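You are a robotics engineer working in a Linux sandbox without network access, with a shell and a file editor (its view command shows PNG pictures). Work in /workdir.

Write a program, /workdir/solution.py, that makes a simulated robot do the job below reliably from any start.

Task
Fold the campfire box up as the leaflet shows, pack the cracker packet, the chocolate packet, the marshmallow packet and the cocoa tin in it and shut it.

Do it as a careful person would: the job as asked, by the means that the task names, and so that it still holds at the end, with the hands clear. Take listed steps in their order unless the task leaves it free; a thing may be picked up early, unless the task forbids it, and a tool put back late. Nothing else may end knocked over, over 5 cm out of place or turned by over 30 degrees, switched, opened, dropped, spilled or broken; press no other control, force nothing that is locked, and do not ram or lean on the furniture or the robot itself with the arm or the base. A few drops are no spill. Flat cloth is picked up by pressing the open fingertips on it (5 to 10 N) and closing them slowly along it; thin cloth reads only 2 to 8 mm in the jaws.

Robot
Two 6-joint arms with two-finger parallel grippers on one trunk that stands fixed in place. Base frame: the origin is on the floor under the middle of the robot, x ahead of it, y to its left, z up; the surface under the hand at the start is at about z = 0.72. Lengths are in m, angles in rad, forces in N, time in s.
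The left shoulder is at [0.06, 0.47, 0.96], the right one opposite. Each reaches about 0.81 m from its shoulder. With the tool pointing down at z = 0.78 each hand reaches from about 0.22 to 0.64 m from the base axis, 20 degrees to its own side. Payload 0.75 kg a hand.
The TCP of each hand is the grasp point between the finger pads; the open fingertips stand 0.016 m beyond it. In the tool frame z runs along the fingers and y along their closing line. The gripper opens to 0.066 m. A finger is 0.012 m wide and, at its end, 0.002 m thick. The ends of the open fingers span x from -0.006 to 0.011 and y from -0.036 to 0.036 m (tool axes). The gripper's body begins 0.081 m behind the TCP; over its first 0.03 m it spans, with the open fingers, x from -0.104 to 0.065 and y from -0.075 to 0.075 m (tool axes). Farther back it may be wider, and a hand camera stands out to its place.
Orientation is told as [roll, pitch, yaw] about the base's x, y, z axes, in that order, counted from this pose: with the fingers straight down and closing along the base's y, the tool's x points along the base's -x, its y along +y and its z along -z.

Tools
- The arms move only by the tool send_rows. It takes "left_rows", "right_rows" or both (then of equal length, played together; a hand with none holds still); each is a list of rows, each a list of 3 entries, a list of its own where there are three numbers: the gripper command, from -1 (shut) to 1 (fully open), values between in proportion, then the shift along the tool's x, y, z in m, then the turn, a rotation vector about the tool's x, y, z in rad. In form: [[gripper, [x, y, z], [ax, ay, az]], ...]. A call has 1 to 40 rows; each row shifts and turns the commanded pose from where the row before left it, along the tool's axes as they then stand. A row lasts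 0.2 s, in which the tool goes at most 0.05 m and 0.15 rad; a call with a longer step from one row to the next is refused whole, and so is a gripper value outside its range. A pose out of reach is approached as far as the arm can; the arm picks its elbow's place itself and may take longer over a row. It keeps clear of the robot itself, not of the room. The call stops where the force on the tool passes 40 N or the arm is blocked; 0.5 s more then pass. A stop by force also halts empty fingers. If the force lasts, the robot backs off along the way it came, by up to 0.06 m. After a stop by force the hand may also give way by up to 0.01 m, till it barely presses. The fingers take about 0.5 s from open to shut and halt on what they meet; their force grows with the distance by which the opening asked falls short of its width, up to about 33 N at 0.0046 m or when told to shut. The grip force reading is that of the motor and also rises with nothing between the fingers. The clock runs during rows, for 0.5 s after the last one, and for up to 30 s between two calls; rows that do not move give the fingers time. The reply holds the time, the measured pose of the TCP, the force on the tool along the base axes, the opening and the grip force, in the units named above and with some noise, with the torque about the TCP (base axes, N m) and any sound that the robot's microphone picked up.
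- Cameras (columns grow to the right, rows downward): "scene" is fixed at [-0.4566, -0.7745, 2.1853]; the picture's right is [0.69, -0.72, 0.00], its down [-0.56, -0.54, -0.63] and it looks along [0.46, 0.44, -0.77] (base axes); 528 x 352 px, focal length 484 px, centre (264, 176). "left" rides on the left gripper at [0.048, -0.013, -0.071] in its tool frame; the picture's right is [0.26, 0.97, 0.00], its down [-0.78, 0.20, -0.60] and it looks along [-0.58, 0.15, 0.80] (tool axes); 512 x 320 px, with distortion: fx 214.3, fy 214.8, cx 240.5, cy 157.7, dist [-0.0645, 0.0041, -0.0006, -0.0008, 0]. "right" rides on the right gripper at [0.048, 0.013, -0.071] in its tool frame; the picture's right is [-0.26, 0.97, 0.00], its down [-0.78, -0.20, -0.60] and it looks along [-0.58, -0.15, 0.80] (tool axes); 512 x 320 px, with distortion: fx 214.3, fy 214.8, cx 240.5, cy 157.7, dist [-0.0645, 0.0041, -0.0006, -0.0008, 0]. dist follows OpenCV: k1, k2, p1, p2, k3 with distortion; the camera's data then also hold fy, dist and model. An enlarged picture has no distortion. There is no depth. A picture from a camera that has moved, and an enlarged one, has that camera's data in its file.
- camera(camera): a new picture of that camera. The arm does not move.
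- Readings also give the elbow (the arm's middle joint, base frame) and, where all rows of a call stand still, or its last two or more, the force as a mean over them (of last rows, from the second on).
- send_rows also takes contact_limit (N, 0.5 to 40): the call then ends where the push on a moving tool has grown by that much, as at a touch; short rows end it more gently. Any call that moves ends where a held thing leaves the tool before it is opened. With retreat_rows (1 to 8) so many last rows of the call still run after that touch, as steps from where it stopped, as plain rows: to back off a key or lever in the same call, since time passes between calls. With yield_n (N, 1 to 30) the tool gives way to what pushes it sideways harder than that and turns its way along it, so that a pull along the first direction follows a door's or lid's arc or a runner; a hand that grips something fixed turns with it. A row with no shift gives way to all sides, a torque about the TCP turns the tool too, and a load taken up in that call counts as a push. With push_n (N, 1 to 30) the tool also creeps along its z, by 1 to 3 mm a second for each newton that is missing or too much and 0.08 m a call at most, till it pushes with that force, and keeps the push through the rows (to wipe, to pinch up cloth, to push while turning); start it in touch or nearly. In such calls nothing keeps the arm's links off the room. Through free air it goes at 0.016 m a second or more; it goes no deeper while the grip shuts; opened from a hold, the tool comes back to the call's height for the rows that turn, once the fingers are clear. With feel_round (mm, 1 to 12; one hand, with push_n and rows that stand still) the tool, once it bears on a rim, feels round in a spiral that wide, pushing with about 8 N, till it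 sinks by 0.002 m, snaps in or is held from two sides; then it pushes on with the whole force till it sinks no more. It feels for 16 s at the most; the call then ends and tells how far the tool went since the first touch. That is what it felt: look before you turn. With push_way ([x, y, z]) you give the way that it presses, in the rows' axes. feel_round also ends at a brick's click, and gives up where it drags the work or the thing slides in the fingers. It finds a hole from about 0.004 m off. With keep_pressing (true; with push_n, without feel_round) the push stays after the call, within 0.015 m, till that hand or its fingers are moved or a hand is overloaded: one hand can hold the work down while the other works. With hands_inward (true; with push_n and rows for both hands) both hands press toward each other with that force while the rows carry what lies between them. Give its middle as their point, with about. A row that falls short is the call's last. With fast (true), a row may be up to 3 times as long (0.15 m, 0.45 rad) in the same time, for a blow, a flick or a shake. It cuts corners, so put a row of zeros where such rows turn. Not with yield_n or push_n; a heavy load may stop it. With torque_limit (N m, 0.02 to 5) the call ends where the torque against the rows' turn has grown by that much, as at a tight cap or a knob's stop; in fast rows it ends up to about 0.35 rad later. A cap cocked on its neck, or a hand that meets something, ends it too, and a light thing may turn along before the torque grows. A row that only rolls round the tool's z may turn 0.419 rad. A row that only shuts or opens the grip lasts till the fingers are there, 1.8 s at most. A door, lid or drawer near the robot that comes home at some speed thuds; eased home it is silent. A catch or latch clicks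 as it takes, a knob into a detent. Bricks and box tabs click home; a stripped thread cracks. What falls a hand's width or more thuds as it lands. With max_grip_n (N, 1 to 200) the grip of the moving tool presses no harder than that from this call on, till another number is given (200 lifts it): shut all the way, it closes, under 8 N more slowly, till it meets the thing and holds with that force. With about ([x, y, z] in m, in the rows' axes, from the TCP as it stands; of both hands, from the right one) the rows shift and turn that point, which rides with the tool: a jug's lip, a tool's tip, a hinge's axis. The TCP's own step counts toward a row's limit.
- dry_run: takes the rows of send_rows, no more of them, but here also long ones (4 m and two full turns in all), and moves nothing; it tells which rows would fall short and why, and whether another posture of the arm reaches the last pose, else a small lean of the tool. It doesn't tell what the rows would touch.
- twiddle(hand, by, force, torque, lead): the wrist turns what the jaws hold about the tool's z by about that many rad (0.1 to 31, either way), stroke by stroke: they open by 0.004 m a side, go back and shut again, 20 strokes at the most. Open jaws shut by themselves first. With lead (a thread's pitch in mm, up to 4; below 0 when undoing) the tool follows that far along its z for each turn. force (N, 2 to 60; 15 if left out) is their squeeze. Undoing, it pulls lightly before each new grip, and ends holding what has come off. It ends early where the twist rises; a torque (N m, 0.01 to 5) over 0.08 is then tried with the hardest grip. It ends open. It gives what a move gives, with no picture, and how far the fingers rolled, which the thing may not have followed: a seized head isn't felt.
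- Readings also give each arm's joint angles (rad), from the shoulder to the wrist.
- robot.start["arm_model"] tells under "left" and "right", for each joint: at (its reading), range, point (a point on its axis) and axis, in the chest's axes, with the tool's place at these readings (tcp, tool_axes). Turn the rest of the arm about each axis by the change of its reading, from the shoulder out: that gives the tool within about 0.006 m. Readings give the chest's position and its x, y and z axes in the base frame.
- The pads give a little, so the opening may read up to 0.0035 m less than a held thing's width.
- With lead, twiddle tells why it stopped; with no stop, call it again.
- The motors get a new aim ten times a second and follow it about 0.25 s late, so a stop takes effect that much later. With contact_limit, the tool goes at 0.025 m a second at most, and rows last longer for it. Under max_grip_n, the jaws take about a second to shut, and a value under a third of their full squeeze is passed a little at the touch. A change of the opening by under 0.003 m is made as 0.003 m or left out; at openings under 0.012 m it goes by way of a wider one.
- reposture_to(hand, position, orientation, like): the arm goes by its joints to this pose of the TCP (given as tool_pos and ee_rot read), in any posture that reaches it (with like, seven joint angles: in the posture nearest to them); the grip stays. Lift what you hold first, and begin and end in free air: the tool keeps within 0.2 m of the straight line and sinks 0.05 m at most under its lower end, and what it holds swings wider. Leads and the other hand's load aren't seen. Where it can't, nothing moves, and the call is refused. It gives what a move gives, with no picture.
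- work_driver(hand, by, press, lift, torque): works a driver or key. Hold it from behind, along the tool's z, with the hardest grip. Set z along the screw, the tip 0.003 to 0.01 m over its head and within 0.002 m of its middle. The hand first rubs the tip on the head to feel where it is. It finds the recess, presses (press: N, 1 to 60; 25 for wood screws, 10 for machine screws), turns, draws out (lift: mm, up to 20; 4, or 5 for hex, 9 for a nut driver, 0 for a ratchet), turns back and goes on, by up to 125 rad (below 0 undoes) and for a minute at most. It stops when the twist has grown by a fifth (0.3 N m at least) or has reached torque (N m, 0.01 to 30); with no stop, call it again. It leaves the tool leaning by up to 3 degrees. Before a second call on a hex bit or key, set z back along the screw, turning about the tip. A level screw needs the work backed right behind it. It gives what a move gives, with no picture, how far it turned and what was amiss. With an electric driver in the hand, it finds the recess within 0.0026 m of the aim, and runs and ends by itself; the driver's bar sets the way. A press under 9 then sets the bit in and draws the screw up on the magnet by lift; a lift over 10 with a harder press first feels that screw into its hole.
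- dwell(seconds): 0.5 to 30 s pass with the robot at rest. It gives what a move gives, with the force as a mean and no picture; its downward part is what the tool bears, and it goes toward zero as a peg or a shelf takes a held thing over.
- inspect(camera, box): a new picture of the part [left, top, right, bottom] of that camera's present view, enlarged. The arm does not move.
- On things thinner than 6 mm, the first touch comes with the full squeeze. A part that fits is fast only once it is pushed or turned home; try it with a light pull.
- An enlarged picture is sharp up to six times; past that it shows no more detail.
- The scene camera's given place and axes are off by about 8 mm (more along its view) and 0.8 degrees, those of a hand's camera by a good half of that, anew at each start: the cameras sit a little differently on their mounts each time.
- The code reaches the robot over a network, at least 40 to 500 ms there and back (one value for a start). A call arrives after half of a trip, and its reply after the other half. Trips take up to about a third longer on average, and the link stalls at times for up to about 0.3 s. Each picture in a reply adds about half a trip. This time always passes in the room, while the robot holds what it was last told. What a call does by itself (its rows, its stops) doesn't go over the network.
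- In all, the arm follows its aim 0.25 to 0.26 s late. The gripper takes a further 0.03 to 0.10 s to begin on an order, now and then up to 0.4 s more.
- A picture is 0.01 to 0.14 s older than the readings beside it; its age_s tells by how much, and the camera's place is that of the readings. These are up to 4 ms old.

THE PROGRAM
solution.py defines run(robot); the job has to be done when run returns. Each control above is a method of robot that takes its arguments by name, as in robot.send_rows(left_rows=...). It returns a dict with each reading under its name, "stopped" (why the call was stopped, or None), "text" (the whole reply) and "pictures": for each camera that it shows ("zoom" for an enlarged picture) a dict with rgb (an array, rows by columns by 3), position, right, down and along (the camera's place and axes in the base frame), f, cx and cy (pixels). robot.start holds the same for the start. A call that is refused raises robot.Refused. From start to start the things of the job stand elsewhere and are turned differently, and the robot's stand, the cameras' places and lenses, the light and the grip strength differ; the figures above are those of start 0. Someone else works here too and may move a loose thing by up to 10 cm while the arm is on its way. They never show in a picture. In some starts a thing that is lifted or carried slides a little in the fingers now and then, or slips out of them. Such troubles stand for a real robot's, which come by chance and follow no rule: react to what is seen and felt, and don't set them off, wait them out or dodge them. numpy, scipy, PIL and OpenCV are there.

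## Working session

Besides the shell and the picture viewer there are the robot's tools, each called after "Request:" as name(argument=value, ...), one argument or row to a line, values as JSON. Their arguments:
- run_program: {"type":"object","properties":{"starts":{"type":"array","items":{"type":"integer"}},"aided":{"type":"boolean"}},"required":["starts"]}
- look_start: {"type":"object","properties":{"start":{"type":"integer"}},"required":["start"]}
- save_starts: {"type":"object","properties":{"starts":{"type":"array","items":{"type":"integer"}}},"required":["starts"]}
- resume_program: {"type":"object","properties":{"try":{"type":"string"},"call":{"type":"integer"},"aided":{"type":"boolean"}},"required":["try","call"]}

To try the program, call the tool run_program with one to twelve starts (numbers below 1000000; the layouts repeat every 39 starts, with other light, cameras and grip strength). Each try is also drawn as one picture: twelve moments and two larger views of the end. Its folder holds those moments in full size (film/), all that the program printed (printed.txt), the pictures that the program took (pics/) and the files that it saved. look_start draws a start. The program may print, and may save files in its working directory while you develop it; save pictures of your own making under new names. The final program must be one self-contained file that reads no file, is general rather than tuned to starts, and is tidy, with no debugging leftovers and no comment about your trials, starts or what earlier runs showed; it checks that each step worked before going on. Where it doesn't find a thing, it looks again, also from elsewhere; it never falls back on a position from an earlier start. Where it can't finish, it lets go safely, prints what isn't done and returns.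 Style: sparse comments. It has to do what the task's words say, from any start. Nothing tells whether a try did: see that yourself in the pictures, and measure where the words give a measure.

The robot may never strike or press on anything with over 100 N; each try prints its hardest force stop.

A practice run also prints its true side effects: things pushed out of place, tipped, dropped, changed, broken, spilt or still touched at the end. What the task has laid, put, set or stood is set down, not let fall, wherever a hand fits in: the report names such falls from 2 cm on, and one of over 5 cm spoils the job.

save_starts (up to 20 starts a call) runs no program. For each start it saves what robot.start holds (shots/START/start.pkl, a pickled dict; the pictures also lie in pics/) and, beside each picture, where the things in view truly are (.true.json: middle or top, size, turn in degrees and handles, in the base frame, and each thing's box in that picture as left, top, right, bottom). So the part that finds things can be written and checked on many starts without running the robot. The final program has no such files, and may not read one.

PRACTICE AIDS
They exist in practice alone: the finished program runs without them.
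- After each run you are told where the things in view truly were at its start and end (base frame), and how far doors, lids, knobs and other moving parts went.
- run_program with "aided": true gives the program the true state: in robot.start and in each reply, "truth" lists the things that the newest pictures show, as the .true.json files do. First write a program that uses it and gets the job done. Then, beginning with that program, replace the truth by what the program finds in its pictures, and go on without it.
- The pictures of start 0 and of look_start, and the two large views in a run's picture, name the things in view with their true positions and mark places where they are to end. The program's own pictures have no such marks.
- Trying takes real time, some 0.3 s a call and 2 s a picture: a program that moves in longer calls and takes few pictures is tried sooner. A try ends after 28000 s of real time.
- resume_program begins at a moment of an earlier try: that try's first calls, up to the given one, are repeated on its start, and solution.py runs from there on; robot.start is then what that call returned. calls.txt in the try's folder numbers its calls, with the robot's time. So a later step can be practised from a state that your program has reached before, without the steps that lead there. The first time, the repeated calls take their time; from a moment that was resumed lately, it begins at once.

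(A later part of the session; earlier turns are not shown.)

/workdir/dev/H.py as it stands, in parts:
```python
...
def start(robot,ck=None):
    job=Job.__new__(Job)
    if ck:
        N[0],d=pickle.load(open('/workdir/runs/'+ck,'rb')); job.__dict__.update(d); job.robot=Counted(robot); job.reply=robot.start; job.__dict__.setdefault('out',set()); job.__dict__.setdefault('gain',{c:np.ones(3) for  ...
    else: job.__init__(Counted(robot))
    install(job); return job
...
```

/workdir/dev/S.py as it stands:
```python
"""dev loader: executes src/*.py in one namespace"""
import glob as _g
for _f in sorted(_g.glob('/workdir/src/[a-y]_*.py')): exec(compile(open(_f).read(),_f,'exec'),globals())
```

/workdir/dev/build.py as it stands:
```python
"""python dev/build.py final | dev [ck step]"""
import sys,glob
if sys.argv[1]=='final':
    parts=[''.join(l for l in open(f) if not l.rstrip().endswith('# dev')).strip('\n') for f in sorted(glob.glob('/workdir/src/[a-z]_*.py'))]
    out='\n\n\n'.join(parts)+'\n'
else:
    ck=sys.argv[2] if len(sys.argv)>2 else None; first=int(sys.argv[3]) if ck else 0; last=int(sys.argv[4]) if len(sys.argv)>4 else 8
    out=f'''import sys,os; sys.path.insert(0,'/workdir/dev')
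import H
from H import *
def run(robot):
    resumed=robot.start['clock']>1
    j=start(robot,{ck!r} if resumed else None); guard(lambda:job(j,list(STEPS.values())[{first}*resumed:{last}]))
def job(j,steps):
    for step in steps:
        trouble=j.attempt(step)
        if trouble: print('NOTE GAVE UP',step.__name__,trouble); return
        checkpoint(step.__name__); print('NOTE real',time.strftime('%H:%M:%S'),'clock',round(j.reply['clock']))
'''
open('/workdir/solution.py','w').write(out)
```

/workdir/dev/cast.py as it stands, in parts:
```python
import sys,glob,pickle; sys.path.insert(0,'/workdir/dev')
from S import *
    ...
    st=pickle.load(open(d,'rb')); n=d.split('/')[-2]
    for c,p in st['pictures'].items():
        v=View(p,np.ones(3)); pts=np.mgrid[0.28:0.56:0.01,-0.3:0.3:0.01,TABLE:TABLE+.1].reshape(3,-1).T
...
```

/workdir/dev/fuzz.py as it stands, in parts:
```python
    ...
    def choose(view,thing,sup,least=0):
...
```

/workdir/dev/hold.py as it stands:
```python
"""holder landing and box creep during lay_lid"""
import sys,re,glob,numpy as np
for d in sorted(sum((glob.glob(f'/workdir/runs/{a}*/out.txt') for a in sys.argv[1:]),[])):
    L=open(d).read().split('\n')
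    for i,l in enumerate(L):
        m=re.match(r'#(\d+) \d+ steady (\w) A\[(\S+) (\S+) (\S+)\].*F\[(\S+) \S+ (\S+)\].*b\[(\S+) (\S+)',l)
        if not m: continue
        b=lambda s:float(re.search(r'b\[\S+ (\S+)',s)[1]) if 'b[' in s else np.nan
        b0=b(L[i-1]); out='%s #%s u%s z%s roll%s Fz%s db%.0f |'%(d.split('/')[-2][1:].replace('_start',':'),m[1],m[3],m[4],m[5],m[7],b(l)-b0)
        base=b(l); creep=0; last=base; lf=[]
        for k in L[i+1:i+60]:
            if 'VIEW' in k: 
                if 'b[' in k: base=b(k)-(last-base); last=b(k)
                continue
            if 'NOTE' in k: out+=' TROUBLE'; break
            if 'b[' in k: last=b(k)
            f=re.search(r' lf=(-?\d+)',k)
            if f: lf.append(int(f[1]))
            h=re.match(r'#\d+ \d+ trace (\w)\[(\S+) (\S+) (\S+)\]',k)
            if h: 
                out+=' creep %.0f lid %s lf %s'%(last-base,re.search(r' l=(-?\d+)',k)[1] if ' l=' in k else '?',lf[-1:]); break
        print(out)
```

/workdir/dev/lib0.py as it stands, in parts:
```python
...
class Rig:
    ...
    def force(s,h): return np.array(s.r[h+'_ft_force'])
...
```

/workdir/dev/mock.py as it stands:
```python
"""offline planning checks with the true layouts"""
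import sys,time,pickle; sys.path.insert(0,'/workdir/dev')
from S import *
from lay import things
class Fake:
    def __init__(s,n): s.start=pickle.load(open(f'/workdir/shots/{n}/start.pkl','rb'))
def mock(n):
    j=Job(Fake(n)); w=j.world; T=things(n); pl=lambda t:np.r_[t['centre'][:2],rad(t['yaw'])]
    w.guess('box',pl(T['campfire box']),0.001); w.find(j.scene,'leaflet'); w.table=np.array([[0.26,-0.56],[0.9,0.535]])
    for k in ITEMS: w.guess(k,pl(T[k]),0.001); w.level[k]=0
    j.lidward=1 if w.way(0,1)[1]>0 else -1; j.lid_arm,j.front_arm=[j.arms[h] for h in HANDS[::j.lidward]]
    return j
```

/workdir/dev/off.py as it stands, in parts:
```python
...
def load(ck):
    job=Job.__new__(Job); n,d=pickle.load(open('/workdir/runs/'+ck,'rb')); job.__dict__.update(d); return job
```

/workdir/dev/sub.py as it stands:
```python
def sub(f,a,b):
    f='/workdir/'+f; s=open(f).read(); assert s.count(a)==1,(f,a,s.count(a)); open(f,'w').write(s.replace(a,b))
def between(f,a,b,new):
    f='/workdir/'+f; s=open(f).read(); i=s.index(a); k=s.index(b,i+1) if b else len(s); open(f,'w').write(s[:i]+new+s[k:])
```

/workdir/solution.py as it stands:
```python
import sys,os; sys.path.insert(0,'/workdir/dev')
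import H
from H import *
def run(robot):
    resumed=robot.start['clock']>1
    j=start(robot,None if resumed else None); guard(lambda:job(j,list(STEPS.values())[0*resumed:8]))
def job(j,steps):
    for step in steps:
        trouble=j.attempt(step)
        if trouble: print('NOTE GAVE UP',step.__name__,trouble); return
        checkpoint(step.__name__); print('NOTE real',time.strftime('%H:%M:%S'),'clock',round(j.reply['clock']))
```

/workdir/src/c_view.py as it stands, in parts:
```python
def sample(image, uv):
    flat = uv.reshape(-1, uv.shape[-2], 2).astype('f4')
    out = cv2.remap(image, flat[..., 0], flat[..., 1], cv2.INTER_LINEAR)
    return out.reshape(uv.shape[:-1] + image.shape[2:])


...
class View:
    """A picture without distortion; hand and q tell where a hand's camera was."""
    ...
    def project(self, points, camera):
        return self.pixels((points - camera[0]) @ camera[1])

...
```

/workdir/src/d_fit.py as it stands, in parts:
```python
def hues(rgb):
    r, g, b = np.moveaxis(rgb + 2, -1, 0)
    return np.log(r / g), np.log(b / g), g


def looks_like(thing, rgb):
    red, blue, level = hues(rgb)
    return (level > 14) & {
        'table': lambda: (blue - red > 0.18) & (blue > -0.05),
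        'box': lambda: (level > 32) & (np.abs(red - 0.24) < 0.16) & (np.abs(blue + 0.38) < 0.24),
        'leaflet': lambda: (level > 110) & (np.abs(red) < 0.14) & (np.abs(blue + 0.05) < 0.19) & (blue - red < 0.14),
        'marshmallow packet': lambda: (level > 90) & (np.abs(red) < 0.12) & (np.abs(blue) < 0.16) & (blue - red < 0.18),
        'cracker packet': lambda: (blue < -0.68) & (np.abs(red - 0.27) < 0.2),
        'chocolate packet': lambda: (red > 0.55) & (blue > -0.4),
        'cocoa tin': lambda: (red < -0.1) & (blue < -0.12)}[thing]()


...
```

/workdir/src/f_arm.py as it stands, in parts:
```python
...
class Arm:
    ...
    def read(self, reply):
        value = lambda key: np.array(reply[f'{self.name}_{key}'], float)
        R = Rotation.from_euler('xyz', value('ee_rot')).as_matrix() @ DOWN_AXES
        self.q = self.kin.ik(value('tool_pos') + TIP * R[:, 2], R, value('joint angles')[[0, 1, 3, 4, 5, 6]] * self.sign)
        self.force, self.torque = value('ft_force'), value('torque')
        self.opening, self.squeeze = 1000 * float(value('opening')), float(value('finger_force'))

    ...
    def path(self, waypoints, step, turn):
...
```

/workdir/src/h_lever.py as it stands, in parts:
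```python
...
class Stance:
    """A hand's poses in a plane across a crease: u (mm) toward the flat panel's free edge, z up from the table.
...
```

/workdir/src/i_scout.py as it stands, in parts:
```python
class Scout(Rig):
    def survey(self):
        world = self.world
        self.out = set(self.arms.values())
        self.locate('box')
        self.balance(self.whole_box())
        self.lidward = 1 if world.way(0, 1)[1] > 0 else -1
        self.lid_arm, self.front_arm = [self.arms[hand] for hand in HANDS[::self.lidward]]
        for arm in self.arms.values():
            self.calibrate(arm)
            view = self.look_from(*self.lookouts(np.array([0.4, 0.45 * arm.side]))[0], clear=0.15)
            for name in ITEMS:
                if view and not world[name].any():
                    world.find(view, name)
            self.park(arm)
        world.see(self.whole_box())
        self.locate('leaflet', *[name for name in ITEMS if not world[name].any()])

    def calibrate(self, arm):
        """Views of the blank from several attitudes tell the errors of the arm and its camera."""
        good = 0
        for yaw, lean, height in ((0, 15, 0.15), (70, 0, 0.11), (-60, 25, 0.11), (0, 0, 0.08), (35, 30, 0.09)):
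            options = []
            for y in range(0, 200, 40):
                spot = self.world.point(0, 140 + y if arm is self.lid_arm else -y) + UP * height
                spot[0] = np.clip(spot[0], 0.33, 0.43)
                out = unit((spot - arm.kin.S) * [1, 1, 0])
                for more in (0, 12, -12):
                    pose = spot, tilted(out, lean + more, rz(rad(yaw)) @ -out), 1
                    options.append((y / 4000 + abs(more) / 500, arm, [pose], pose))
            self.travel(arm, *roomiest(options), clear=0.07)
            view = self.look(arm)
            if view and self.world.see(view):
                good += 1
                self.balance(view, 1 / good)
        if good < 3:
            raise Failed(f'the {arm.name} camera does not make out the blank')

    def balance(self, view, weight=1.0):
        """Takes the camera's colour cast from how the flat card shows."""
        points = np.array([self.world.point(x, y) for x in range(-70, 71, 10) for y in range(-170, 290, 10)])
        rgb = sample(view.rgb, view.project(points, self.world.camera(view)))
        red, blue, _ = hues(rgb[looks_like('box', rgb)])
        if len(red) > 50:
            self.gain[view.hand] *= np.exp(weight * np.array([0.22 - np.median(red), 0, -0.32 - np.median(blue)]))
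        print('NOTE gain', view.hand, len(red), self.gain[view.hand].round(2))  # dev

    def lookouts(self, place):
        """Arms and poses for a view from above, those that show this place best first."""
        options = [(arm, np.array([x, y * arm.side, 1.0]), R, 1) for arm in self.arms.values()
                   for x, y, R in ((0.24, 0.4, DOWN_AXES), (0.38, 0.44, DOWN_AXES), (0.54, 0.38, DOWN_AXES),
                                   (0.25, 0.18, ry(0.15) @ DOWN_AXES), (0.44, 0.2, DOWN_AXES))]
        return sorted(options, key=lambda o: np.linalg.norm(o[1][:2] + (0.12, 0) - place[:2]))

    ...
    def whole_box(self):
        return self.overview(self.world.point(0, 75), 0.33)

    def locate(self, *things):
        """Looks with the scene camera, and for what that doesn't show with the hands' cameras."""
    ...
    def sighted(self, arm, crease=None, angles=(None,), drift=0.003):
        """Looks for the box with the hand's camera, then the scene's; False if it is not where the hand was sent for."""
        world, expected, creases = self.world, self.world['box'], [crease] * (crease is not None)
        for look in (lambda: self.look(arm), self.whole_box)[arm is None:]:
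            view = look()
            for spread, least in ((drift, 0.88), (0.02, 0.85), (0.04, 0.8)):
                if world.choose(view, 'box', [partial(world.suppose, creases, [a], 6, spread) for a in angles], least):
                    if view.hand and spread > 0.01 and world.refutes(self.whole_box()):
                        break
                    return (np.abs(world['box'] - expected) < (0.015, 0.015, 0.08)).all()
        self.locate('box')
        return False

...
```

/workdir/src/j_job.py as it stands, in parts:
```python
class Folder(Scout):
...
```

View /tmp/a.png

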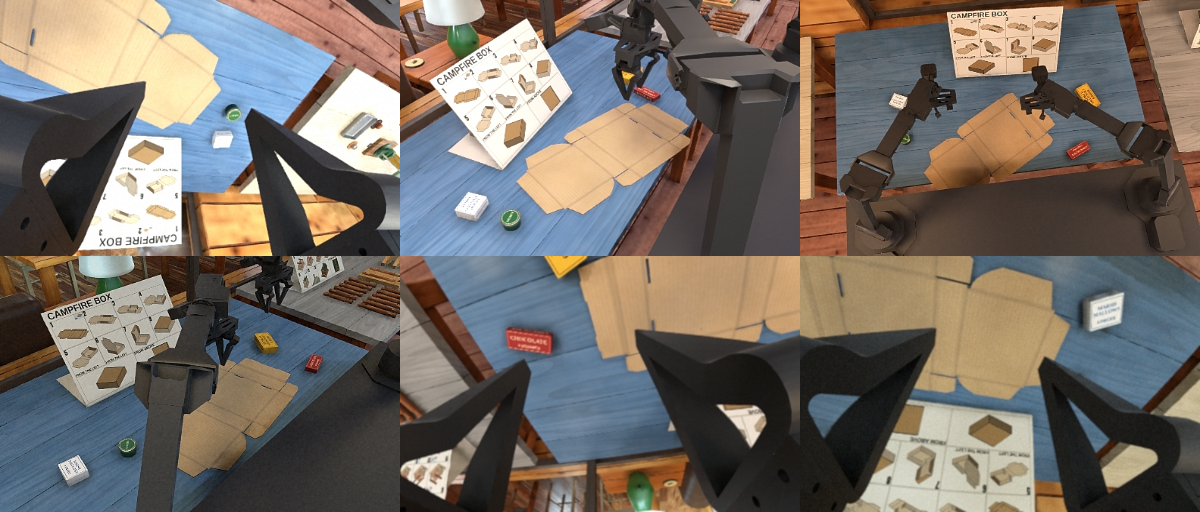

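```bash
cd /workdir; cat > /tmp/e.py <<'E'
import sys; sys.path.insert(0,'dev')
from sub import *
I='src/i_scout.py'; D='src/d_fit.py'
sub(I,"""        self.out = set(self.arms.values())
        self.locate('box')
        self.balance(self.whole_box())
""","""        self.out = set(self.arms.values())
        for camera, gain in self.gain.items():
            self.balance(View(self.robot.start['pictures'][camera or 'scene'], gain), gain)
        self.locate('box')
        self.balance(self.whole_box(), self.gain[None])
""")
sub(I,"self.balance(view, 1 / good)","self.balance(view, self.gain[arm.name], 1 / good)")
between(I,"    def balance(self, view","    def lookouts",'''    def balance(self, view, gain, weight=1.0):
        """Corrects a camera's gains by how the flat card shows, which is the warm-coloured part of the table's middle."""
        points = np.mgrid[0.28:0.56:0.01, -0.3:0.3:0.01, TABLE:TABLE + 0.1].reshape(3, -1).T
        rgb = sample(view.rgb, view.project(points, self.world.camera(view)))
        red, blue, level = hues(rgb)
        card = (red - blue > 0.25) & (level > 45) & (rgb.max(1) < 247 * gain.min())
        if card.sum() > 50:
            gain *= np.exp(weight * np.array([0.22 - np.median(red[card]), 0, -0.32 - np.median(blue[card])]))
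        print('NOTE gain', view.hand, card.sum(), gain.round(2))  # dev

''')
sub(I,"""            for spread, least in ((drift, 0.88), (0.02, 0.85), (0.04, 0.8)):
                if world.choose(view, 'box', [partial(world.suppose, creases, [a], 6, spread) for a in angles], least):
""","""            any_angle = [*angles, *range(0, 100 * len(creases), 14)]
            for spread, least, guesses in ((drift, 0.88, angles), (0.02, 0.85, any_angle), (0.04, 0.8, any_angle)):
                if world.choose(view, 'box', [partial(world.suppose, creases, [a], 6, spread) for a in guesses], least):
""")
sub(D,"""        'box': lambda: (level > 32) & (np.abs(red - 0.24) < 0.16) & (np.abs(blue + 0.38) < 0.24),""",
"""        'box': lambda: (level > 32) & (red > 0.08 * (level < 210)) & (red < 0.4) & (np.abs(blue + 0.38) < 0.24),""")
E
python /tmp/e.py
python - <<'E'
import sys,glob,pickle,time; sys.path.insert(0,'/workdir/dev')
from S import *
import io,contextlib
class R: pass
for n in (422,1005,1054,1016,9,30):
    r=R(); r.start=pickle.load(open(f'/workdir/shots/{n}/start.pkl','rb')); j=Job(r)
    print(n,end=' ')
    with contextlib.redirect_stdout(io.StringIO()) as f:
        for camera,gain in j.gain.items(): j.balance(View(r.start['pictures'][camera or 'scene'],gain),gain)
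    print(f.getvalue().replace('NOTE gain None','').replace('\n',' '))
E
python dev/flat.py >/dev/null; python - <<'E'
import pickle,collections
rows=pickle.load(open('/tmp/flat.pkl','rb'))
for step in ('make_room','lock_front'):
  for run in ('090','094','096'):
    R=[r for r in rows if r[1]==step and r[0].startswith(run)]
    print(step,run,len(R),sum(r[9]>=22 for r in R))
E
python dev/hold.py 096 | cut -c1-120
```

```text
422  1143 [1.01 1.   1.05]  772 [1.01 1.   1.06]  794 [0.82 1.   1.2 ] 
1005  1231 [1.03 1.   0.95]  296 [1.06 1.   0.91]  856 [1.04 1.   0.93] 
1054  1058 [0.88 1.   1.12]  203 [0.97 1.   1.05]  504 [0.96 1.   1.08] 
1016  1194 [0.94 1.   1.05]  927 [0.97 1.   1.04]  761 [0.9  1.   1.08] 
9  1166 [0.99 1.   1.07]  773 [0.98 1.   1.05]  429 [0.88 1.   1.08] 
30  1047 [1.14 1.   0.88]  640 [1.05 1.   0.95]  812 [1.08 1.   0.93] 
make_room 090 32 23
make_room 094 38 24
make_room 096 26 21
lock_front 090 44 28
lock_front 094 163 36
lock_front 096 60 32
96:396 #1116 u-4.4 z54.1 roll-38.4 Fz17 db0 | creep -1 lid 62 lf [54]
96:405 #972 u-3.9 z53.8 roll-38.4 Fz19 db0 | creep 1 lid 62 lf [62]
96:414 #1123 u-3.2 z54.2 roll-38.5 Fz20 db0 | creep 1 lid 62 lf [55]
96:419 #985 u-2.7 z53.6 roll-38.2 Fz21 db1 | creep 1 lid 62 lf [54]
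96:420 #1112 u-3.1 z53.8 roll-38.0 Fz16 db0 | creep -1 lid 63 lf [56]
96:421 #1083 u-3.3 z54.2 roll-38.1 Fz21 db0 | creep 1 lid 60 lf [58]
96:423 #1188 u-1.6 z54.0 roll-38.0 Fz20 db0 | creep 1 lid 62 lf [53]
96:424 #943 u-3.5 z54.2 roll-38.2 Fz19 db0 | creep 1 lid 63 lf [58]
96:425 #1127 u-3.4 z54.4 roll-38.2 Fz20 db1 | creep 0 lid 62 lf [57]
96:426 #935 u-2.6 z53.3 roll-37.8 Fz17 db1 | creep 1 lid 62 lf [49]
```

```bash
cd /workdir; cat > /tmp/e.py <<'E'
import sys; sys.path.insert(0,'dev')
from sub import *
D='src/d_fit.py'
sub(D,"""    red, blue, level = hues(rgb)
    return (level > 14) & {""","""    red, blue, level = hues(rgb)
    glare = 0.1 * (level > 205)
    return (level > 14) & {""")
sub(D,"(red > 0.08 * (level < 210))","(red > 0.08 - glare)")
sub(D,"(blue < -0.68) & (np.abs(red - 0.27) < 0.2)","(blue < -0.68) & (red > 0.07 - glare) & (red < 0.47)")
E
python /tmp/e.py
cat > dev/force.py <<'E'
"""dev only: on some starts make the first shut attempt catch the flap on the holder, to try the recovery"""
import pickle
from H import *
def arm_force(robot,starts):
    me=np.r_[robot.start['left_tool_pos'],robot.start['right_tool_pos']]
    for n,roll in starts.items():
        s=pickle.load(open(f'/workdir/shots/{n}/start.pkl','rb'))
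        if np.abs(np.r_[s['left_tool_pos'],s['right_tool_pos']]-me).max()<0.001:
            count=[0]; pose0,steady0=Stance.pose,Folder.steady
            def steady(self,*a): count[0]+=1; print('NOTE forced',count[0]); return steady0(self,*a)
            def pose(self,u,z,r,*a,**k): return pose0(self,u,z,roll if r==-38 and count[0]==1 else r,*a,**k)
            Stance.pose,Folder.steady=pose,steady
            return
E
python dev/build.py dev; python - <<'E'
s=open('/workdir/solution.py').read()
s=s.replace("    resumed=","    import force; force.arm_force(robot,{1010:-29,1031:-25,1070:-21})\n    resumed=")
open('/workdir/solution.py','w').write(s); print(s)
E
timeout 500 python dev/fuzz.py "[0]" 0.02 2>&1 | tail -3; rm -rf /tmp/src_bak_97; cp -r src /tmp/src_bak_97
```

```text
import sys,os; sys.path.insert(0,'/workdir/dev')
import H
from H import *
def run(robot):
    import force; force.arm_force(robot,{1010:-29,1031:-25,1070:-21})
    resumed=robot.start['clock']>1
    j=start(robot,None if resumed else None); guard(lambda:job(j,list(STEPS.values())[0*resumed:8]))
def job(j,steps):
    for step in steps:
        trouble=j.attempt(step)
        if trouble: print('NOTE GAVE UP',step.__name__,trouble); return
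        checkpoint(step.__name__); print('NOTE real',time.strftime('%H:%M:%S'),'clock',round(j.reply['clock']))


NOTE trouble survey AttributeError("'R' object has no attribute 'start'")
0/0 GAVE UP survey AttributeError("'R' object has no attribute 'start'") 26 calls
```

```bash
cd /workdir; grep -n "class R" -A12 dev/fuzz.py | head -30; grep -n "pickle" dev/fuzz.py
```

```text
10:    class R:
11:        class Refused(Exception): pass
12-        def dwell(s,**k): return None
13-    j.robot=R(); j.take=lambda r:None; j.look=lambda arm:V(); j.overview=lambda *a:V(); w.camera=lambda *a:None
14-    def send(arms,rows,options):
15-        calls[0]+=1; fn=[f.name for f in traceback.extract_stack(limit=8)]
16-        for arm in arms:
17-            arm.q=arm.aim.copy(); arm.opening=33*(arm.grip+1); arm.force=-arm.push+rng.normal(0,2,3); arm.torque=rng.normal(0,.5,3); arm.squeeze=rng.uniform(0,20)
18-            if 'pick' in fn and arm.grip<-.9: arm.opening=held[0]
19-        if 'latch' in fn and not bad(3): j.clicks+=1
20-        if bad(.3):
21-            for arm in arms: arm.sync(arm.q.copy())
22-            j.unsure|=set(arms); raise (Slipped if rng.random()<.5 else Stopped)('x')
23-    j.send=send; j.reset=lambda arm:j.unsure.discard(arm); held=[0]; pick0=j.pick
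```

```bash
cd /workdir; sed -i "s|^        def dwell(s,\*\*k): return None|&\n        start=__import__('pickle').load(open('/workdir/shots/0/start.pkl','rb'))|" dev/fuzz.py; timeout 560 python dev/fuzz.py "[0]" 0.02 2>&1 | tail -4
```

```text
NOTE trouble fill Failed('the things do not lie clear of the lid')
NOTE trouble shut Failed('the lid does not stay shut')
NOTE trouble shut Failed('the lid does not stay shut')
0/0  852 calls
```

Request:
run_program(
  starts=[422,403,1005,1054,1016,1032,1010,1031,1070,427,428,429],
  aided=true,
)

```text
start 422: the program ran to its end; ended at 2527 s after 1211 calls; force stops 0; side effects: none; picture: runs/101_start422/film.png
truly, at the start (base frame, m): campfire box middle [0.399, -0.117, 0.721], turned 19.0 degrees; cracker packet middle [0.446, -0.522, 0.734], turned 142.0 degrees; campfire box inside top [0.398, -0.116, 0.723], turned 19.0 degrees; chocolate packet middle [0.325, -0.388, 0.729], turned -27.0 degrees; marshmallow packet middle [0.597, 0.213, 0.734], turned 1.0 degrees; cocoa tin middle [0.369, 0.43, 0.734], turned 36.0 degrees; campfire box lid middle [0.33, 0.09, 0.721], turned to 0.0 degrees (shut 90.0, open 0.0); campfire box left front ear middle [0.324, -0.261, 0.721], turned to -0.0 degrees (shut 90.0, open 0.0); campfire box front wall middle [0.435, -0.223, 0.721], turned to -0.0 degrees (shut 90.0, open 0.0); campfire box left side middle [0.288, -0.154, 0.721], turned to 0.0 degrees (shut 90.0, open 0.0); campfire box wall top middle [0.444, -0.25, 0.721], turned to -0.0 degrees (shut 90.0, open 0.0); campfire box right lid wing middle [0.43, 0.127, 0.721], turned to 0.0 degrees (shut 90.0, open 0.0); campfire box back wall middle [0.364, -0.011, 0.721], turned to -0.0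 degrees (shut 90.0, open 0.0); campfire box inner wall middle [0.452, -0.277, 0.721], turned to -0.0 degrees (shut 90.0, open 0.0); campfire box lid flap middle [0.297, 0.186, 0.721], turned to 0.0 degrees (shut 90.0, open 0.0); campfire box left lid wing middle [0.228, 0.059, 0.721], turned to 0.0 degrees (shut 90.0, open 0.0)
truly, at the end (base frame, m): campfire box middle [0.394, -0.012, 0.721], turned -1.0 degrees; cracker packet middle [0.369, 0.025, 0.737], turned 179.0 degrees; campfire box inside top [0.394, -0.01, 0.723], turned -1.0 degrees; chocolate packet middle [0.425, -0.04, 0.732], turned -1.0 degrees; cocoa tin middle [0.447, 0.024, 0.737], turned -26.0 degrees; campfire box left side middle [0.302, -0.011, 0.747], turned to 89.4 degrees (shut 90.0, open 0.0); campfire box left lid wing middle [0.308, -0.007, 0.751], turned to 92.9 degrees (shut 90.0, open 0.0); campfire box wall top middle [0.393, -0.095, 0.771], turned to 90.6 degrees (shut 90.0, open 0.0); campfire box front wall middle [0.393, -0.099, 0.747], turned to 89.4 degrees (shut 90.0, open 0.0); campfire box inner wall middle [0.394, -0.092, 0.747], turned to 88.5 degrees (shut 90.0, open 0.0); campfire box lid flap middle [0.394, -0.087, 0.748], turned to 86.4 degrees (shut 90.0, open 0.0); campfire box lid middle [0.394, -0.005, 0.77], turned to 93.3 degrees (shut 90.0, open 0.0); scrap tray middle [0.34, 0.94, 0.731], turned 0.0 degrees
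truly, parts that move: campfire box lid turns from 90 (shut) to 0 (open) degrees: 0 at the start, 0 to 93.3 on the way, 93.3 at the end; campfire box left front ear turns from 90 (shut) to 0 (open) degrees: -0 at the start, -35.8 to 160.5 on the way, 89.6 at the end; campfire box front wall turns from 90 (shut) to 0 (open) degrees: -0 at the start, -0.1 to 91.2 on the way, 89.4 at the end; campfire box left side turns from 90 (shut) to 0 (open) degrees: 0 at the start, 0 to 150 on the way, 89.4 at the end; campfire box wall top turns from 90 (shut) to 0 (open) degrees: -0 at the start, -0 to 98.3 on the way, 90.6 at the end; campfire box right lid wing turns from 90 (shut) to 0 (open) degrees: 0 at the start, 0 to 152.1 on the way, 90.6 at the end; campfire box back wall turns from 90 (shut) to 0 (open) degrees: -0 at the start, -0.3 to 90.5 on the way, 87.5 at the end; campfire box inner wall turns from 90 (shut) to 0 (open) degrees: -0 at the start, -0.5 to 110.4 on the way, 88.5 at the end

start 403: the program ran to its end; ended at 2217 s after 1076 calls; force stops 0; side effects: none; picture: runs/101_start403/film.png
truly, at the start (base frame, m): campfire box middle [0.466, 0.004, 0.721], turned -3.0 degrees; cracker packet middle [0.642, -0.325, 0.734], turned 53.0 degrees; campfire box inside top [0.466, 0.006, 0.723], turned -3.0 degrees; chocolate packet middle [0.383, -0.305, 0.729], turned -78.0 degrees; marshmallow packet middle [0.656, 0.338, 0.734], turned -101.0 degrees; cocoa tin middle [0.354, 0.445, 0.734], turned -46.0 degrees; campfire box left lid wing middle [0.372, 0.231, 0.721], turned to 0.0 degrees (shut 90.0, open 0.0); campfire box left front ear middle [0.344, -0.102, 0.721], turned to -0.0 degrees (shut 90.0, open 0.0);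 campfire box left back ear middle [0.356, 0.122, 0.721], turned to 0.0 degrees (shut 90.0, open 0.0); campfire box lid middle [0.478, 0.222, 0.721], turned to 0.0 degrees (shut 90.0, open 0.0); campfire box back wall middle [0.472, 0.116, 0.721], turned to -0.0 degrees (shut 90.0, open 0.0); campfire box inner wall middle [0.457, -0.164, 0.721], turned to -0.0 degrees (shut 90.0, open 0.0); campfire box wall top middle [0.459, -0.136, 0.721], turned to -0.0 degrees (shut 90.0, open 0.0); campfire box front wall middle [0.46, -0.107, 0.721], turned to -0.0 degrees (shut 90.0, open 0.0); campfire box left side middle [0.35, 0.011, 0.721], turned to 0.0 degrees (shut 90.0, open 0.0); campfire box lid flap middle [0.484, 0.324, 0.721], turned to 0.0 degrees (shut 90.0, open 0.0)
truly, at the end (base frame, m): campfire box middle [0.391, -0.014, 0.721], turned 0.0 degrees; cracker packet middle [0.366, 0.022, 0.737], turned 2.0 degrees; campfire box inside top [0.391, -0.013, 0.723], turned 0.0 degrees; chocolate packet middle [0.422, -0.04, 0.732], turned 0.0 degrees; cocoa tin middle [0.444, 0.02, 0.737], turned -105.0 degrees; campfire box left back ear middle [0.326, 0.069, 0.747], turned to 89.4 degrees (shut 90.0, open 0.0); campfire box left lid wing middle [0.304, -0.011, 0.75], turned to 89.9 degrees (shut 90.0, open 0.0); campfire box left side middle [0.299, -0.015, 0.747], turned to 89.4 degrees (shut 90.0, open 0.0); campfire box back wall middle [0.39, 0.073, 0.747], turned to 87.6 degrees (shut 90.0, open 0.0); long log middle [0.344, -0.94, 0.729], turned 0.0 degrees; campfire box lid middle [0.391, -0.007, 0.77], turned to 93.5 degrees (shut 90.0, open 0.0)
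truly, parts that move: campfire box left lid wing turns from 90 (shut) to 0 (open) degrees: 0 at the start, 0 to 151.5 on the way, 89.9 at the end; campfire box left front ear turns from 90 (shut) to 0 (open) degrees: -0 at the start, -39.6 to 161.1 on the way, 89.6 at the end; campfire box left back ear turns from 90 (shut) to 0 (open) degrees: 0 at the start, -40 to 162.3 on the way, 89.4 at the end; campfire box lid turns from 90 (shut) to 0 (open) degrees: 0 at the start, -1.2 to 93.5 on the way, 93.5 at the end; campfire box back wall turns from 90 (shut) to 0 (open) degrees: -0 at the start, -1 to 90.5 on the way, 87.6 at the end; campfire box inner wall turns from 90 (shut) to 0 (open) degrees: -0 at the start, -0.3 to 110 on the way, 89.6 at the end; campfire box wall top turns from 90 (shut) to 0 (open) degrees: -0 at the start, -0.1 to 98.4 on the way, 89.6 at the end; campfire box front wall turns from 90 (shut) to 0 (open) degrees: -0 at the start, -0.1 to 91 on the way, 89.4 at the end

start 1005: the program ran to its end; ended at 2151 s after 1134 calls; force stops 0; side effects: none; picture: runs/101_start1005/film.png
truly, at the start (base frame, m): campfire box middle [0.411, -0.002, 0.721], turned -18.0 degrees; cracker packet middle [0.57, -0.334, 0.734], turned 85.0 degrees; campfire box inside top [0.412, -0.001, 0.723], turned -18.0 degrees; chocolate packet middle [0.46, -0.254, 0.729], turned -14.0 degrees; marshmallow packet middle [0.614, 0.424, 0.734], turned 104.0 degrees; cocoa tin middle [0.505, 0.407, 0.734], turned 106.0 degrees; campfire box wall top middle [0.368, -0.136, 0.721], turned to -0.0 degrees (shut 90.0, open 0.0); campfire box inner wall middle [0.36, -0.162, 0.721], turned to -0.0 degrees (shut 90.0, open 0.0);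 campfire box front wall middle [0.377, -0.109, 0.721], turned to -0.0 degrees (shut 90.0, open 0.0); campfire box left front ear middle [0.266, -0.074, 0.721], turned to -0.0 degrees (shut 90.0, open 0.0); campfire box left back ear middle [0.335, 0.139, 0.721], turned to 0.0 degrees (shut 90.0, open 0.0); campfire box left lid wing middle [0.378, 0.241, 0.721], turned to 0.0 degrees (shut 90.0, open 0.0); campfire box right front ear middle [0.488, -0.145, 0.721], turned to -0.0 degrees (shut 90.0, open 0.0); campfire box left side middle [0.3, 0.034, 0.721], turned to 0.0 degrees (shut 90.0, open 0.0); campfire box back wall middle [0.446, 0.104, 0.721], turned to -0.0 degrees (shut 90.0, open 0.0); campfire box lid middle [0.478, 0.205, 0.721], turned to 0.0 degrees (shut 90.0, open 0.0)
truly, at the end (base frame, m): campfire box middle [0.408, -0.022, 0.721], turned -1.0 degrees; cracker packet middle [0.387, 0.015, 0.737], turned -1.0 degrees; campfire box inside top [0.408, -0.02, 0.723], turned -1.0 degrees; chocolate packet middle [0.438, -0.049, 0.732], turned -1.0 degrees; cocoa tin middle [0.463, 0.012, 0.737], turned 75.0 degrees; campfire box left lid wing middle [0.322, -0.016, 0.752], turned to 93.7 degrees (shut 90.0, open 0.0); campfire box left side middle [0.316, -0.02, 0.747], turned to 89.8 degrees (shut 90.0, open 0.0); campfire box back wall middle [0.409, 0.066, 0.747], turned to 87.5 degrees (shut 90.0, open 0.0); long log middle [0.394, -0.94, 0.729], turned 0.0 degrees; campfire box lid middle [0.408, -0.015, 0.772], turned to 92.3 degrees (shut 90.0, open 0.0)
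truly, parts that move: campfire box wall top turns from 90 (shut) to 0 (open) degrees: -0 at the start, -0 to 98.1 on the way, 90.2 at the end; campfire box inner wall turns from 90 (shut) to 0 (open) degrees: -0 at the start, -0 to 109.5 on the way, 88.9 at the end; campfire box front wall turns from 90 (shut) to 0 (open) degrees: -0 at the start, -0.1 to 91.3 on the way, 89.4 at the end; campfire box left front ear turns from 90 (shut) to 0 (open) degrees: -0 at the start, -32 to 159.1 on the way, 89.6 at the end; campfire box left back ear turns from 90 (shut) to 0 (open) degrees: 0 at the start, -32.5 to 165.8 on the way, 89.4 at the end; campfire box left lid wing turns from 90 (shut) to 0 (open) degrees: 0 at the start, 0 to 157.5 on the way, 93.7 at the end; campfire box right front ear turns from 90 (shut) to 0 (open) degrees: -0 at the start, -71.9 to 172 on the way, 89.6 at the end; campfire box left side turns from 90 (shut) to 0 (open) degrees: 0 at the start, 0 to 149.1 on the way, 89.8 at the end

start 1054: the program ran to its end; ended at 3377 s after 1497 calls; force stops 1, the hardest at 40 N; side effects: none; picture: runs/101_start1054/film.png
truly, at the start (base frame, m): campfire box middle [0.377, 0.015, 0.721], turned 30.0 degrees; cracker packet middle [0.498, -0.342, 0.734], turned -158.0 degrees; campfire box inside top [0.376, 0.017, 0.723], turned 30.0 degrees; chocolate packet middle [0.277, -0.264, 0.729], turned 114.0 degrees; marshmallow packet middle [0.576, 0.421, 0.734], turned 63.0 degrees; cocoa tin middle [0.41, 0.407, 0.734], turned -116.0 degrees; campfire box front wall middle [0.433, -0.081, 0.721], turned to -0.0 degrees (shut 90.0, open 0.0); campfire box wall top middle [0.448, -0.106, 0.721], turned to -0.0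 degrees (shut 90.0, open 0.0); campfire box inner wall middle [0.462, -0.13, 0.721], turned to -0.0 degrees (shut 90.0, open 0.0); campfire box left front ear middle [0.333, -0.141, 0.721], turned to -0.0 degrees (shut 90.0, open 0.0); campfire box right back ear middle [0.421, 0.17, 0.721], turned to 0.0 degrees (shut 90.0, open 0.0); campfire box right lid wing middle [0.357, 0.26, 0.721], turned to 0.0 degrees (shut 90.0, open 0.0); campfire box left side middle [0.276, -0.044, 0.721], turned to 0.0 degrees (shut 90.0, open 0.0); campfire box right front ear middle [0.534, -0.023, 0.721], turned to -0.0 degrees (shut 90.0, open 0.0); campfire box right side middle [0.478, 0.074, 0.721], turned to 0.0 degrees (shut 90.0, open 0.0); campfire box back wall middle [0.32, 0.112, 0.721], turned to -0.0 degrees (shut 90.0, open 0.0)
truly, at the end (base frame, m): campfire box middle [0.397, -0.013, 0.721], turned -1.0 degrees; cracker packet middle [0.372, 0.024, 0.737], turned -179.0 degrees; campfire box inside top [0.398, -0.011, 0.723], turned -1.0 degrees; chocolate packet middle [0.428, -0.041, 0.732], turned 179.0 degrees; cocoa tin middle [0.452, 0.022, 0.737], turned -117.0 degrees; long log middle [0.344, -0.89, 0.729], turned 0.0 degrees; long log middle [0.344, -0.941, 0.729], turned 0.0 degrees; short log middle [0.525, -0.89, 0.729], turned 0.0 degrees
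truly, parts that move: campfire box front wall turns from 90 (shut) to 0 (open) degrees: -0 at the start, -0.1 to 91.4 on the way, 89.4 at the end; campfire box wall top turns from 90 (shut) to 0 (open) degrees: -0 at the start, -0 to 98 on the way, 90.3 at the end; campfire box inner wall turns from 90 (shut) to 0 (open) degrees: -0 at the start, -0.3 to 108.8 on the way, 88.9 at the end; campfire box left front ear turns from 90 (shut) to 0 (open) degrees: -0 at the start, -14.9 to 158 on the way, 89.6 at the end; campfire box right back ear turns from 90 (shut) to 0 (open) degrees: 0 at the start, -69.9 to 172 on the way, 89.4 at the end; campfire box right lid wing turns from 90 (shut) to 0 (open) degrees: 0 at the start, 0 to 152.3 on the way, 90.7 at the end; campfire box left side turns from 90 (shut) to 0 (open) degrees: 0 at the start, 0 to 142.2 on the way, 89.3 at the end; campfire box right front ear turns from 90 (shut) to 0 (open) degrees: -0 at the start, -69.6 to 172 on the way, 89.6 at the end

start 1016: the program ran to its end; ended at 2283 s after 1219 calls; force stops 1, the hardest at 46 N; side effects: none; picture: runs/101_start1016/film.png
truly, at the start (base frame, m): campfire box middle [0.41, -0.009, 0.721], turned -7.0 degrees; cracker packet middle [0.58, -0.298, 0.734], turned 128.0 degrees; campfire box inside top [0.411, -0.008, 0.723], turned -7.0 degrees; chocolate packet middle [0.45, -0.364, 0.729], turned -122.0 degrees; marshmallow packet middle [0.596, 0.399, 0.734], turned -98.0 degrees; cocoa tin middle [0.402, 0.413, 0.734], turned 51.0 degrees; campfire box front wall middle [0.398, -0.12, 0.721], turned to -0.0 degrees (shut 90.0, open 0.0); campfire box wall top middle [0.394, -0.149, 0.721], turned to -0.0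 degrees (shut 90.0, open 0.0); campfire box inner wall middle [0.391, -0.176, 0.721], turned to -0.0 degrees (shut 90.0, open 0.0); campfire box right front ear middle [0.513, -0.135, 0.721], turned to -0.0 degrees (shut 90.0, open 0.0); campfire box left front ear middle [0.282, -0.107, 0.721], turned to -0.0 degrees (shut 90.0, open 0.0); campfire box right side middle [0.526, -0.023, 0.721], turned to 0.0 degrees (shut 90.0, open 0.0); campfire box left side middle [0.295, 0.004, 0.721], turned to 0.0 degrees (shut 90.0, open 0.0); campfire box left lid wing middle [0.331, 0.223, 0.721], turned to 0.0 degrees (shut 90.0, open 0.0); campfire box lid middle [0.436, 0.207, 0.721], turned to 0.0 degrees (shut 90.0, open 0.0); campfire box back wall middle [0.423, 0.102, 0.721], turned to -0.0 degrees (shut 90.0, open 0.0)
truly, at the end (base frame, m): campfire box middle [0.404, -0.019, 0.721], turned 0.0 degrees; cracker packet middle [0.383, 0.015, 0.737], turned -180.0 degrees; campfire box inside top [0.404, -0.017, 0.723], turned 0.0 degrees; chocolate packet middle [0.435, -0.047, 0.732], turned -180.0 degrees; cocoa tin middle [0.46, 0.014, 0.737], turned 109.0 degrees; campfire box left side middle [0.312, -0.019, 0.747], turned to 89.3 degrees (shut 90.0, open 0.0); campfire box wall top middle [0.403, -0.103, 0.772], turned to 89.9 degrees (shut 90.0, open 0.0); campfire box front wall middle [0.403, -0.106, 0.747], turned to 89.4 degrees (shut 90.0, open 0.0); campfire box inner wall middle [0.403, -0.099, 0.747], turned to 89.3 degrees (shut 90.0, open 0.0); campfire box lid flap middle [0.403, -0.094, 0.748], turned to 86.4 degrees (shut 90.0, open 0.0); campfire box lid middle [0.404, -0.012, 0.77], turned to 93.3 degrees (shut 90.0, open 0.0)
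truly, parts that move: campfire box front wall turns from 90 (shut) to 0 (open) degrees: -0 at the start, -0.1 to 90.7 on the way, 89.4 at the end; campfire box wall top turns from 90 (shut) to 0 (open) degrees: -0 at the start, -0 to 98.3 on the way, 89.9 at the end; campfire box inner wall turns from 90 (shut) to 0 (open) degrees: -0 at the start, -0.2 to 109.3 on the way, 89.3 at the end; campfire box right front ear turns from 90 (shut) to 0 (open) degrees: -0 at the start, -40.9 to 170.7 on the way, 89.6 at the end; campfire box left front ear turns from 90 (shut) to 0 (open) degrees: -0 at the start, -30.3 to 167.7 on the way, 89.6 at the end; campfire box right side turns from 90 (shut) to 0 (open) degrees: 0 at the start, 0 to 151.5 on the way, 89.9 at the end; campfire box left side turns from 90 (shut) to 0 (open) degrees: 0 at the start, 0 to 148.7 on the way, 89.3 at the end; campfire box left lid wing turns from 90 (shut) to 0 (open) degrees: 0 at the start, 0 to 156.4 on the way, 93 at the end

start 1032: the program ran to its end; ended at 2141 s after 1151 calls; force stops 0; side effects: none; picture: runs/101_start1032/film.png
truly, at the start (base frame, m): campfire box middle [0.407, -0.177, 0.721], turned 9.0 degrees; cracker packet middle [0.521, -0.47, 0.734], turned 146.0 degrees; campfire box inside top [0.406, -0.175, 0.723], turned 9.0 degrees; chocolate packet middle [0.325, -0.481, 0.729], turned -74.0 degrees; marshmallow packet middle [0.501, 0.343, 0.734], turned 170.0 degrees; cocoa tin middle [0.467, 0.207, 0.734], turned -43.0 degrees; campfire box inner wall middle [0.432, -0.343, 0.721], turned to -0.0 degrees (shut 90.0, open 0.0); campfire box wall top middle [0.428, -0.315, 0.721], turned to -0.0 degrees (shut 90.0, open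 0.0); campfire box lid middle [0.374, 0.039, 0.721], turned to 0.0 degrees (shut 90.0, open 0.0); campfire box front wall middle [0.423, -0.287, 0.721], turned to -0.0 degrees (shut 90.0, open 0.0); campfire box left lid wing middle [0.268, 0.026, 0.721], turned to 0.0 degrees (shut 90.0, open 0.0); campfire box back wall middle [0.39, -0.066, 0.721], turned to -0.0 degrees (shut 90.0, open 0.0); campfire box right front ear middle [0.539, -0.271, 0.721], turned to -0.0 degrees (shut 90.0, open 0.0); campfire box lid flap middle [0.359, 0.14, 0.721], turned to 0.0 degrees (shut 90.0, open 0.0); campfire box left back ear middle [0.275, -0.084, 0.721], turned to 0.0 degrees (shut 90.0, open 0.0); campfire box right lid wing middle [0.479, 0.058, 0.721], turned to 0.0 degrees (shut 90.0, open 0.0)
truly, at the end (base frame, m): scrap tray middle [0.39, 0.89, 0.731], turned 0.0 degrees
truly, parts that move: campfire box inner wall turns from 90 (shut) to 0 (open) degrees: -0 at the start, -0.1 to 105.7 on the way, 88.8 at the end; campfire box wall top turns from 90 (shut) to 0 (open) degrees: -0 at the start, -0 to 98.3 on the way, 90.4 at the end; campfire box lid turns from 90 (shut) to 0 (open) degrees: 0 at the start, -1.3 to 93.6 on the way, 93.6 at the end; campfire box front wall turns from 90 (shut) to 0 (open) degrees: -0 at the start, -0.1 to 91.3 on the way, 89.4 at the end; campfire box left lid wing turns from 90 (shut) to 0 (open) degrees: 0 at the start, 0 to 155.4 on the way, 92.3 at the end; campfire box back wall turns from 90 (shut) to 0 (open) degrees: -0 at the start, -0.7 to 90.5 on the way, 87.6 at the end; campfire box right front ear turns from 90 (shut) to 0 (open) degrees: -0 at the start, -73 to 172 on the way, 89.6 at the end; campfire box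 lid flap turns from 90 (shut) to 0 (open) degrees: 0 at the start, 0 to 109.7 on the way, 86.1 at the end

start 1010: the program ran to its end; ended at 2382 s after 1152 calls; force stops 1, the hardest at 40 N; side effects: none; picture: runs/101_start1010/film.png
truly, at the start (base frame, m): campfire box middle [0.467, 0.011, 0.721], turned 4.0 degrees; cracker packet middle [0.518, -0.394, 0.734], turned 92.0 degrees; campfire box inside top [0.467, 0.013, 0.723], turned 4.0 degrees; chocolate packet middle [0.622, -0.238, 0.729], turned 32.0 degrees; marshmallow packet middle [0.333, 0.385, 0.734], turned 123.0 degrees; cocoa tin middle [0.485, 0.43, 0.734], turned 48.0 degrees; campfire box left lid wing middle [0.346, 0.225, 0.721], turned to 0.0 degrees (shut 90.0, open 0.0); campfire box left back ear middle [0.344, 0.114, 0.721], turned to 0.0 degrees (shut 90.0, open 0.0); campfire box lid middle [0.453, 0.229, 0.721], turned to 0.0 degrees (shut 90.0, open 0.0); campfire box back wall middle [0.46, 0.122, 0.721], turned to -0.0 degrees (shut 90.0, open 0.0); campfire box lid flap middle [0.446, 0.33, 0.721], turned to 0.0 degrees (shut 90.0, open 0.0); campfire box left side middle [0.35, 0.003, 0.721], turned to 0.0 degrees (shut 90.0, open 0.0); campfire box left front ear middle [0.358, -0.109, 0.721], turned to -0.0 degrees (shut 90.0, open 0.0); campfire box right lid wing middle [0.559, 0.239, 0.721], turned to 0.0 degrees (shut 90.0, open 0.0); campfire box right back ear middle [0.576, 0.129, 0.721], turned to 0.0 degrees (shut 90.0, open 0.0); campfire box wall top middle [0.476, -0.129, 0.721], turned to -0.0 degrees (shut 90.0, open 0.0)
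truly, at the end (base frame, m): campfire box middle [0.402, -0.015, 0.721], turned -2.0 degrees; cracker packet middle [0.38, 0.02, 0.737], turned -1.0 degrees; marshmallow packet middle [0.352, -0.044, 0.737], turned 177.0 degrees; long log middle [0.344, -0.89, 0.729], turned 0.0 degrees; long log middle [0.344, -0.941, 0.729], turned 0.0 degrees; short log middle [0.525, -0.89, 0.729], turned 0.0 degrees
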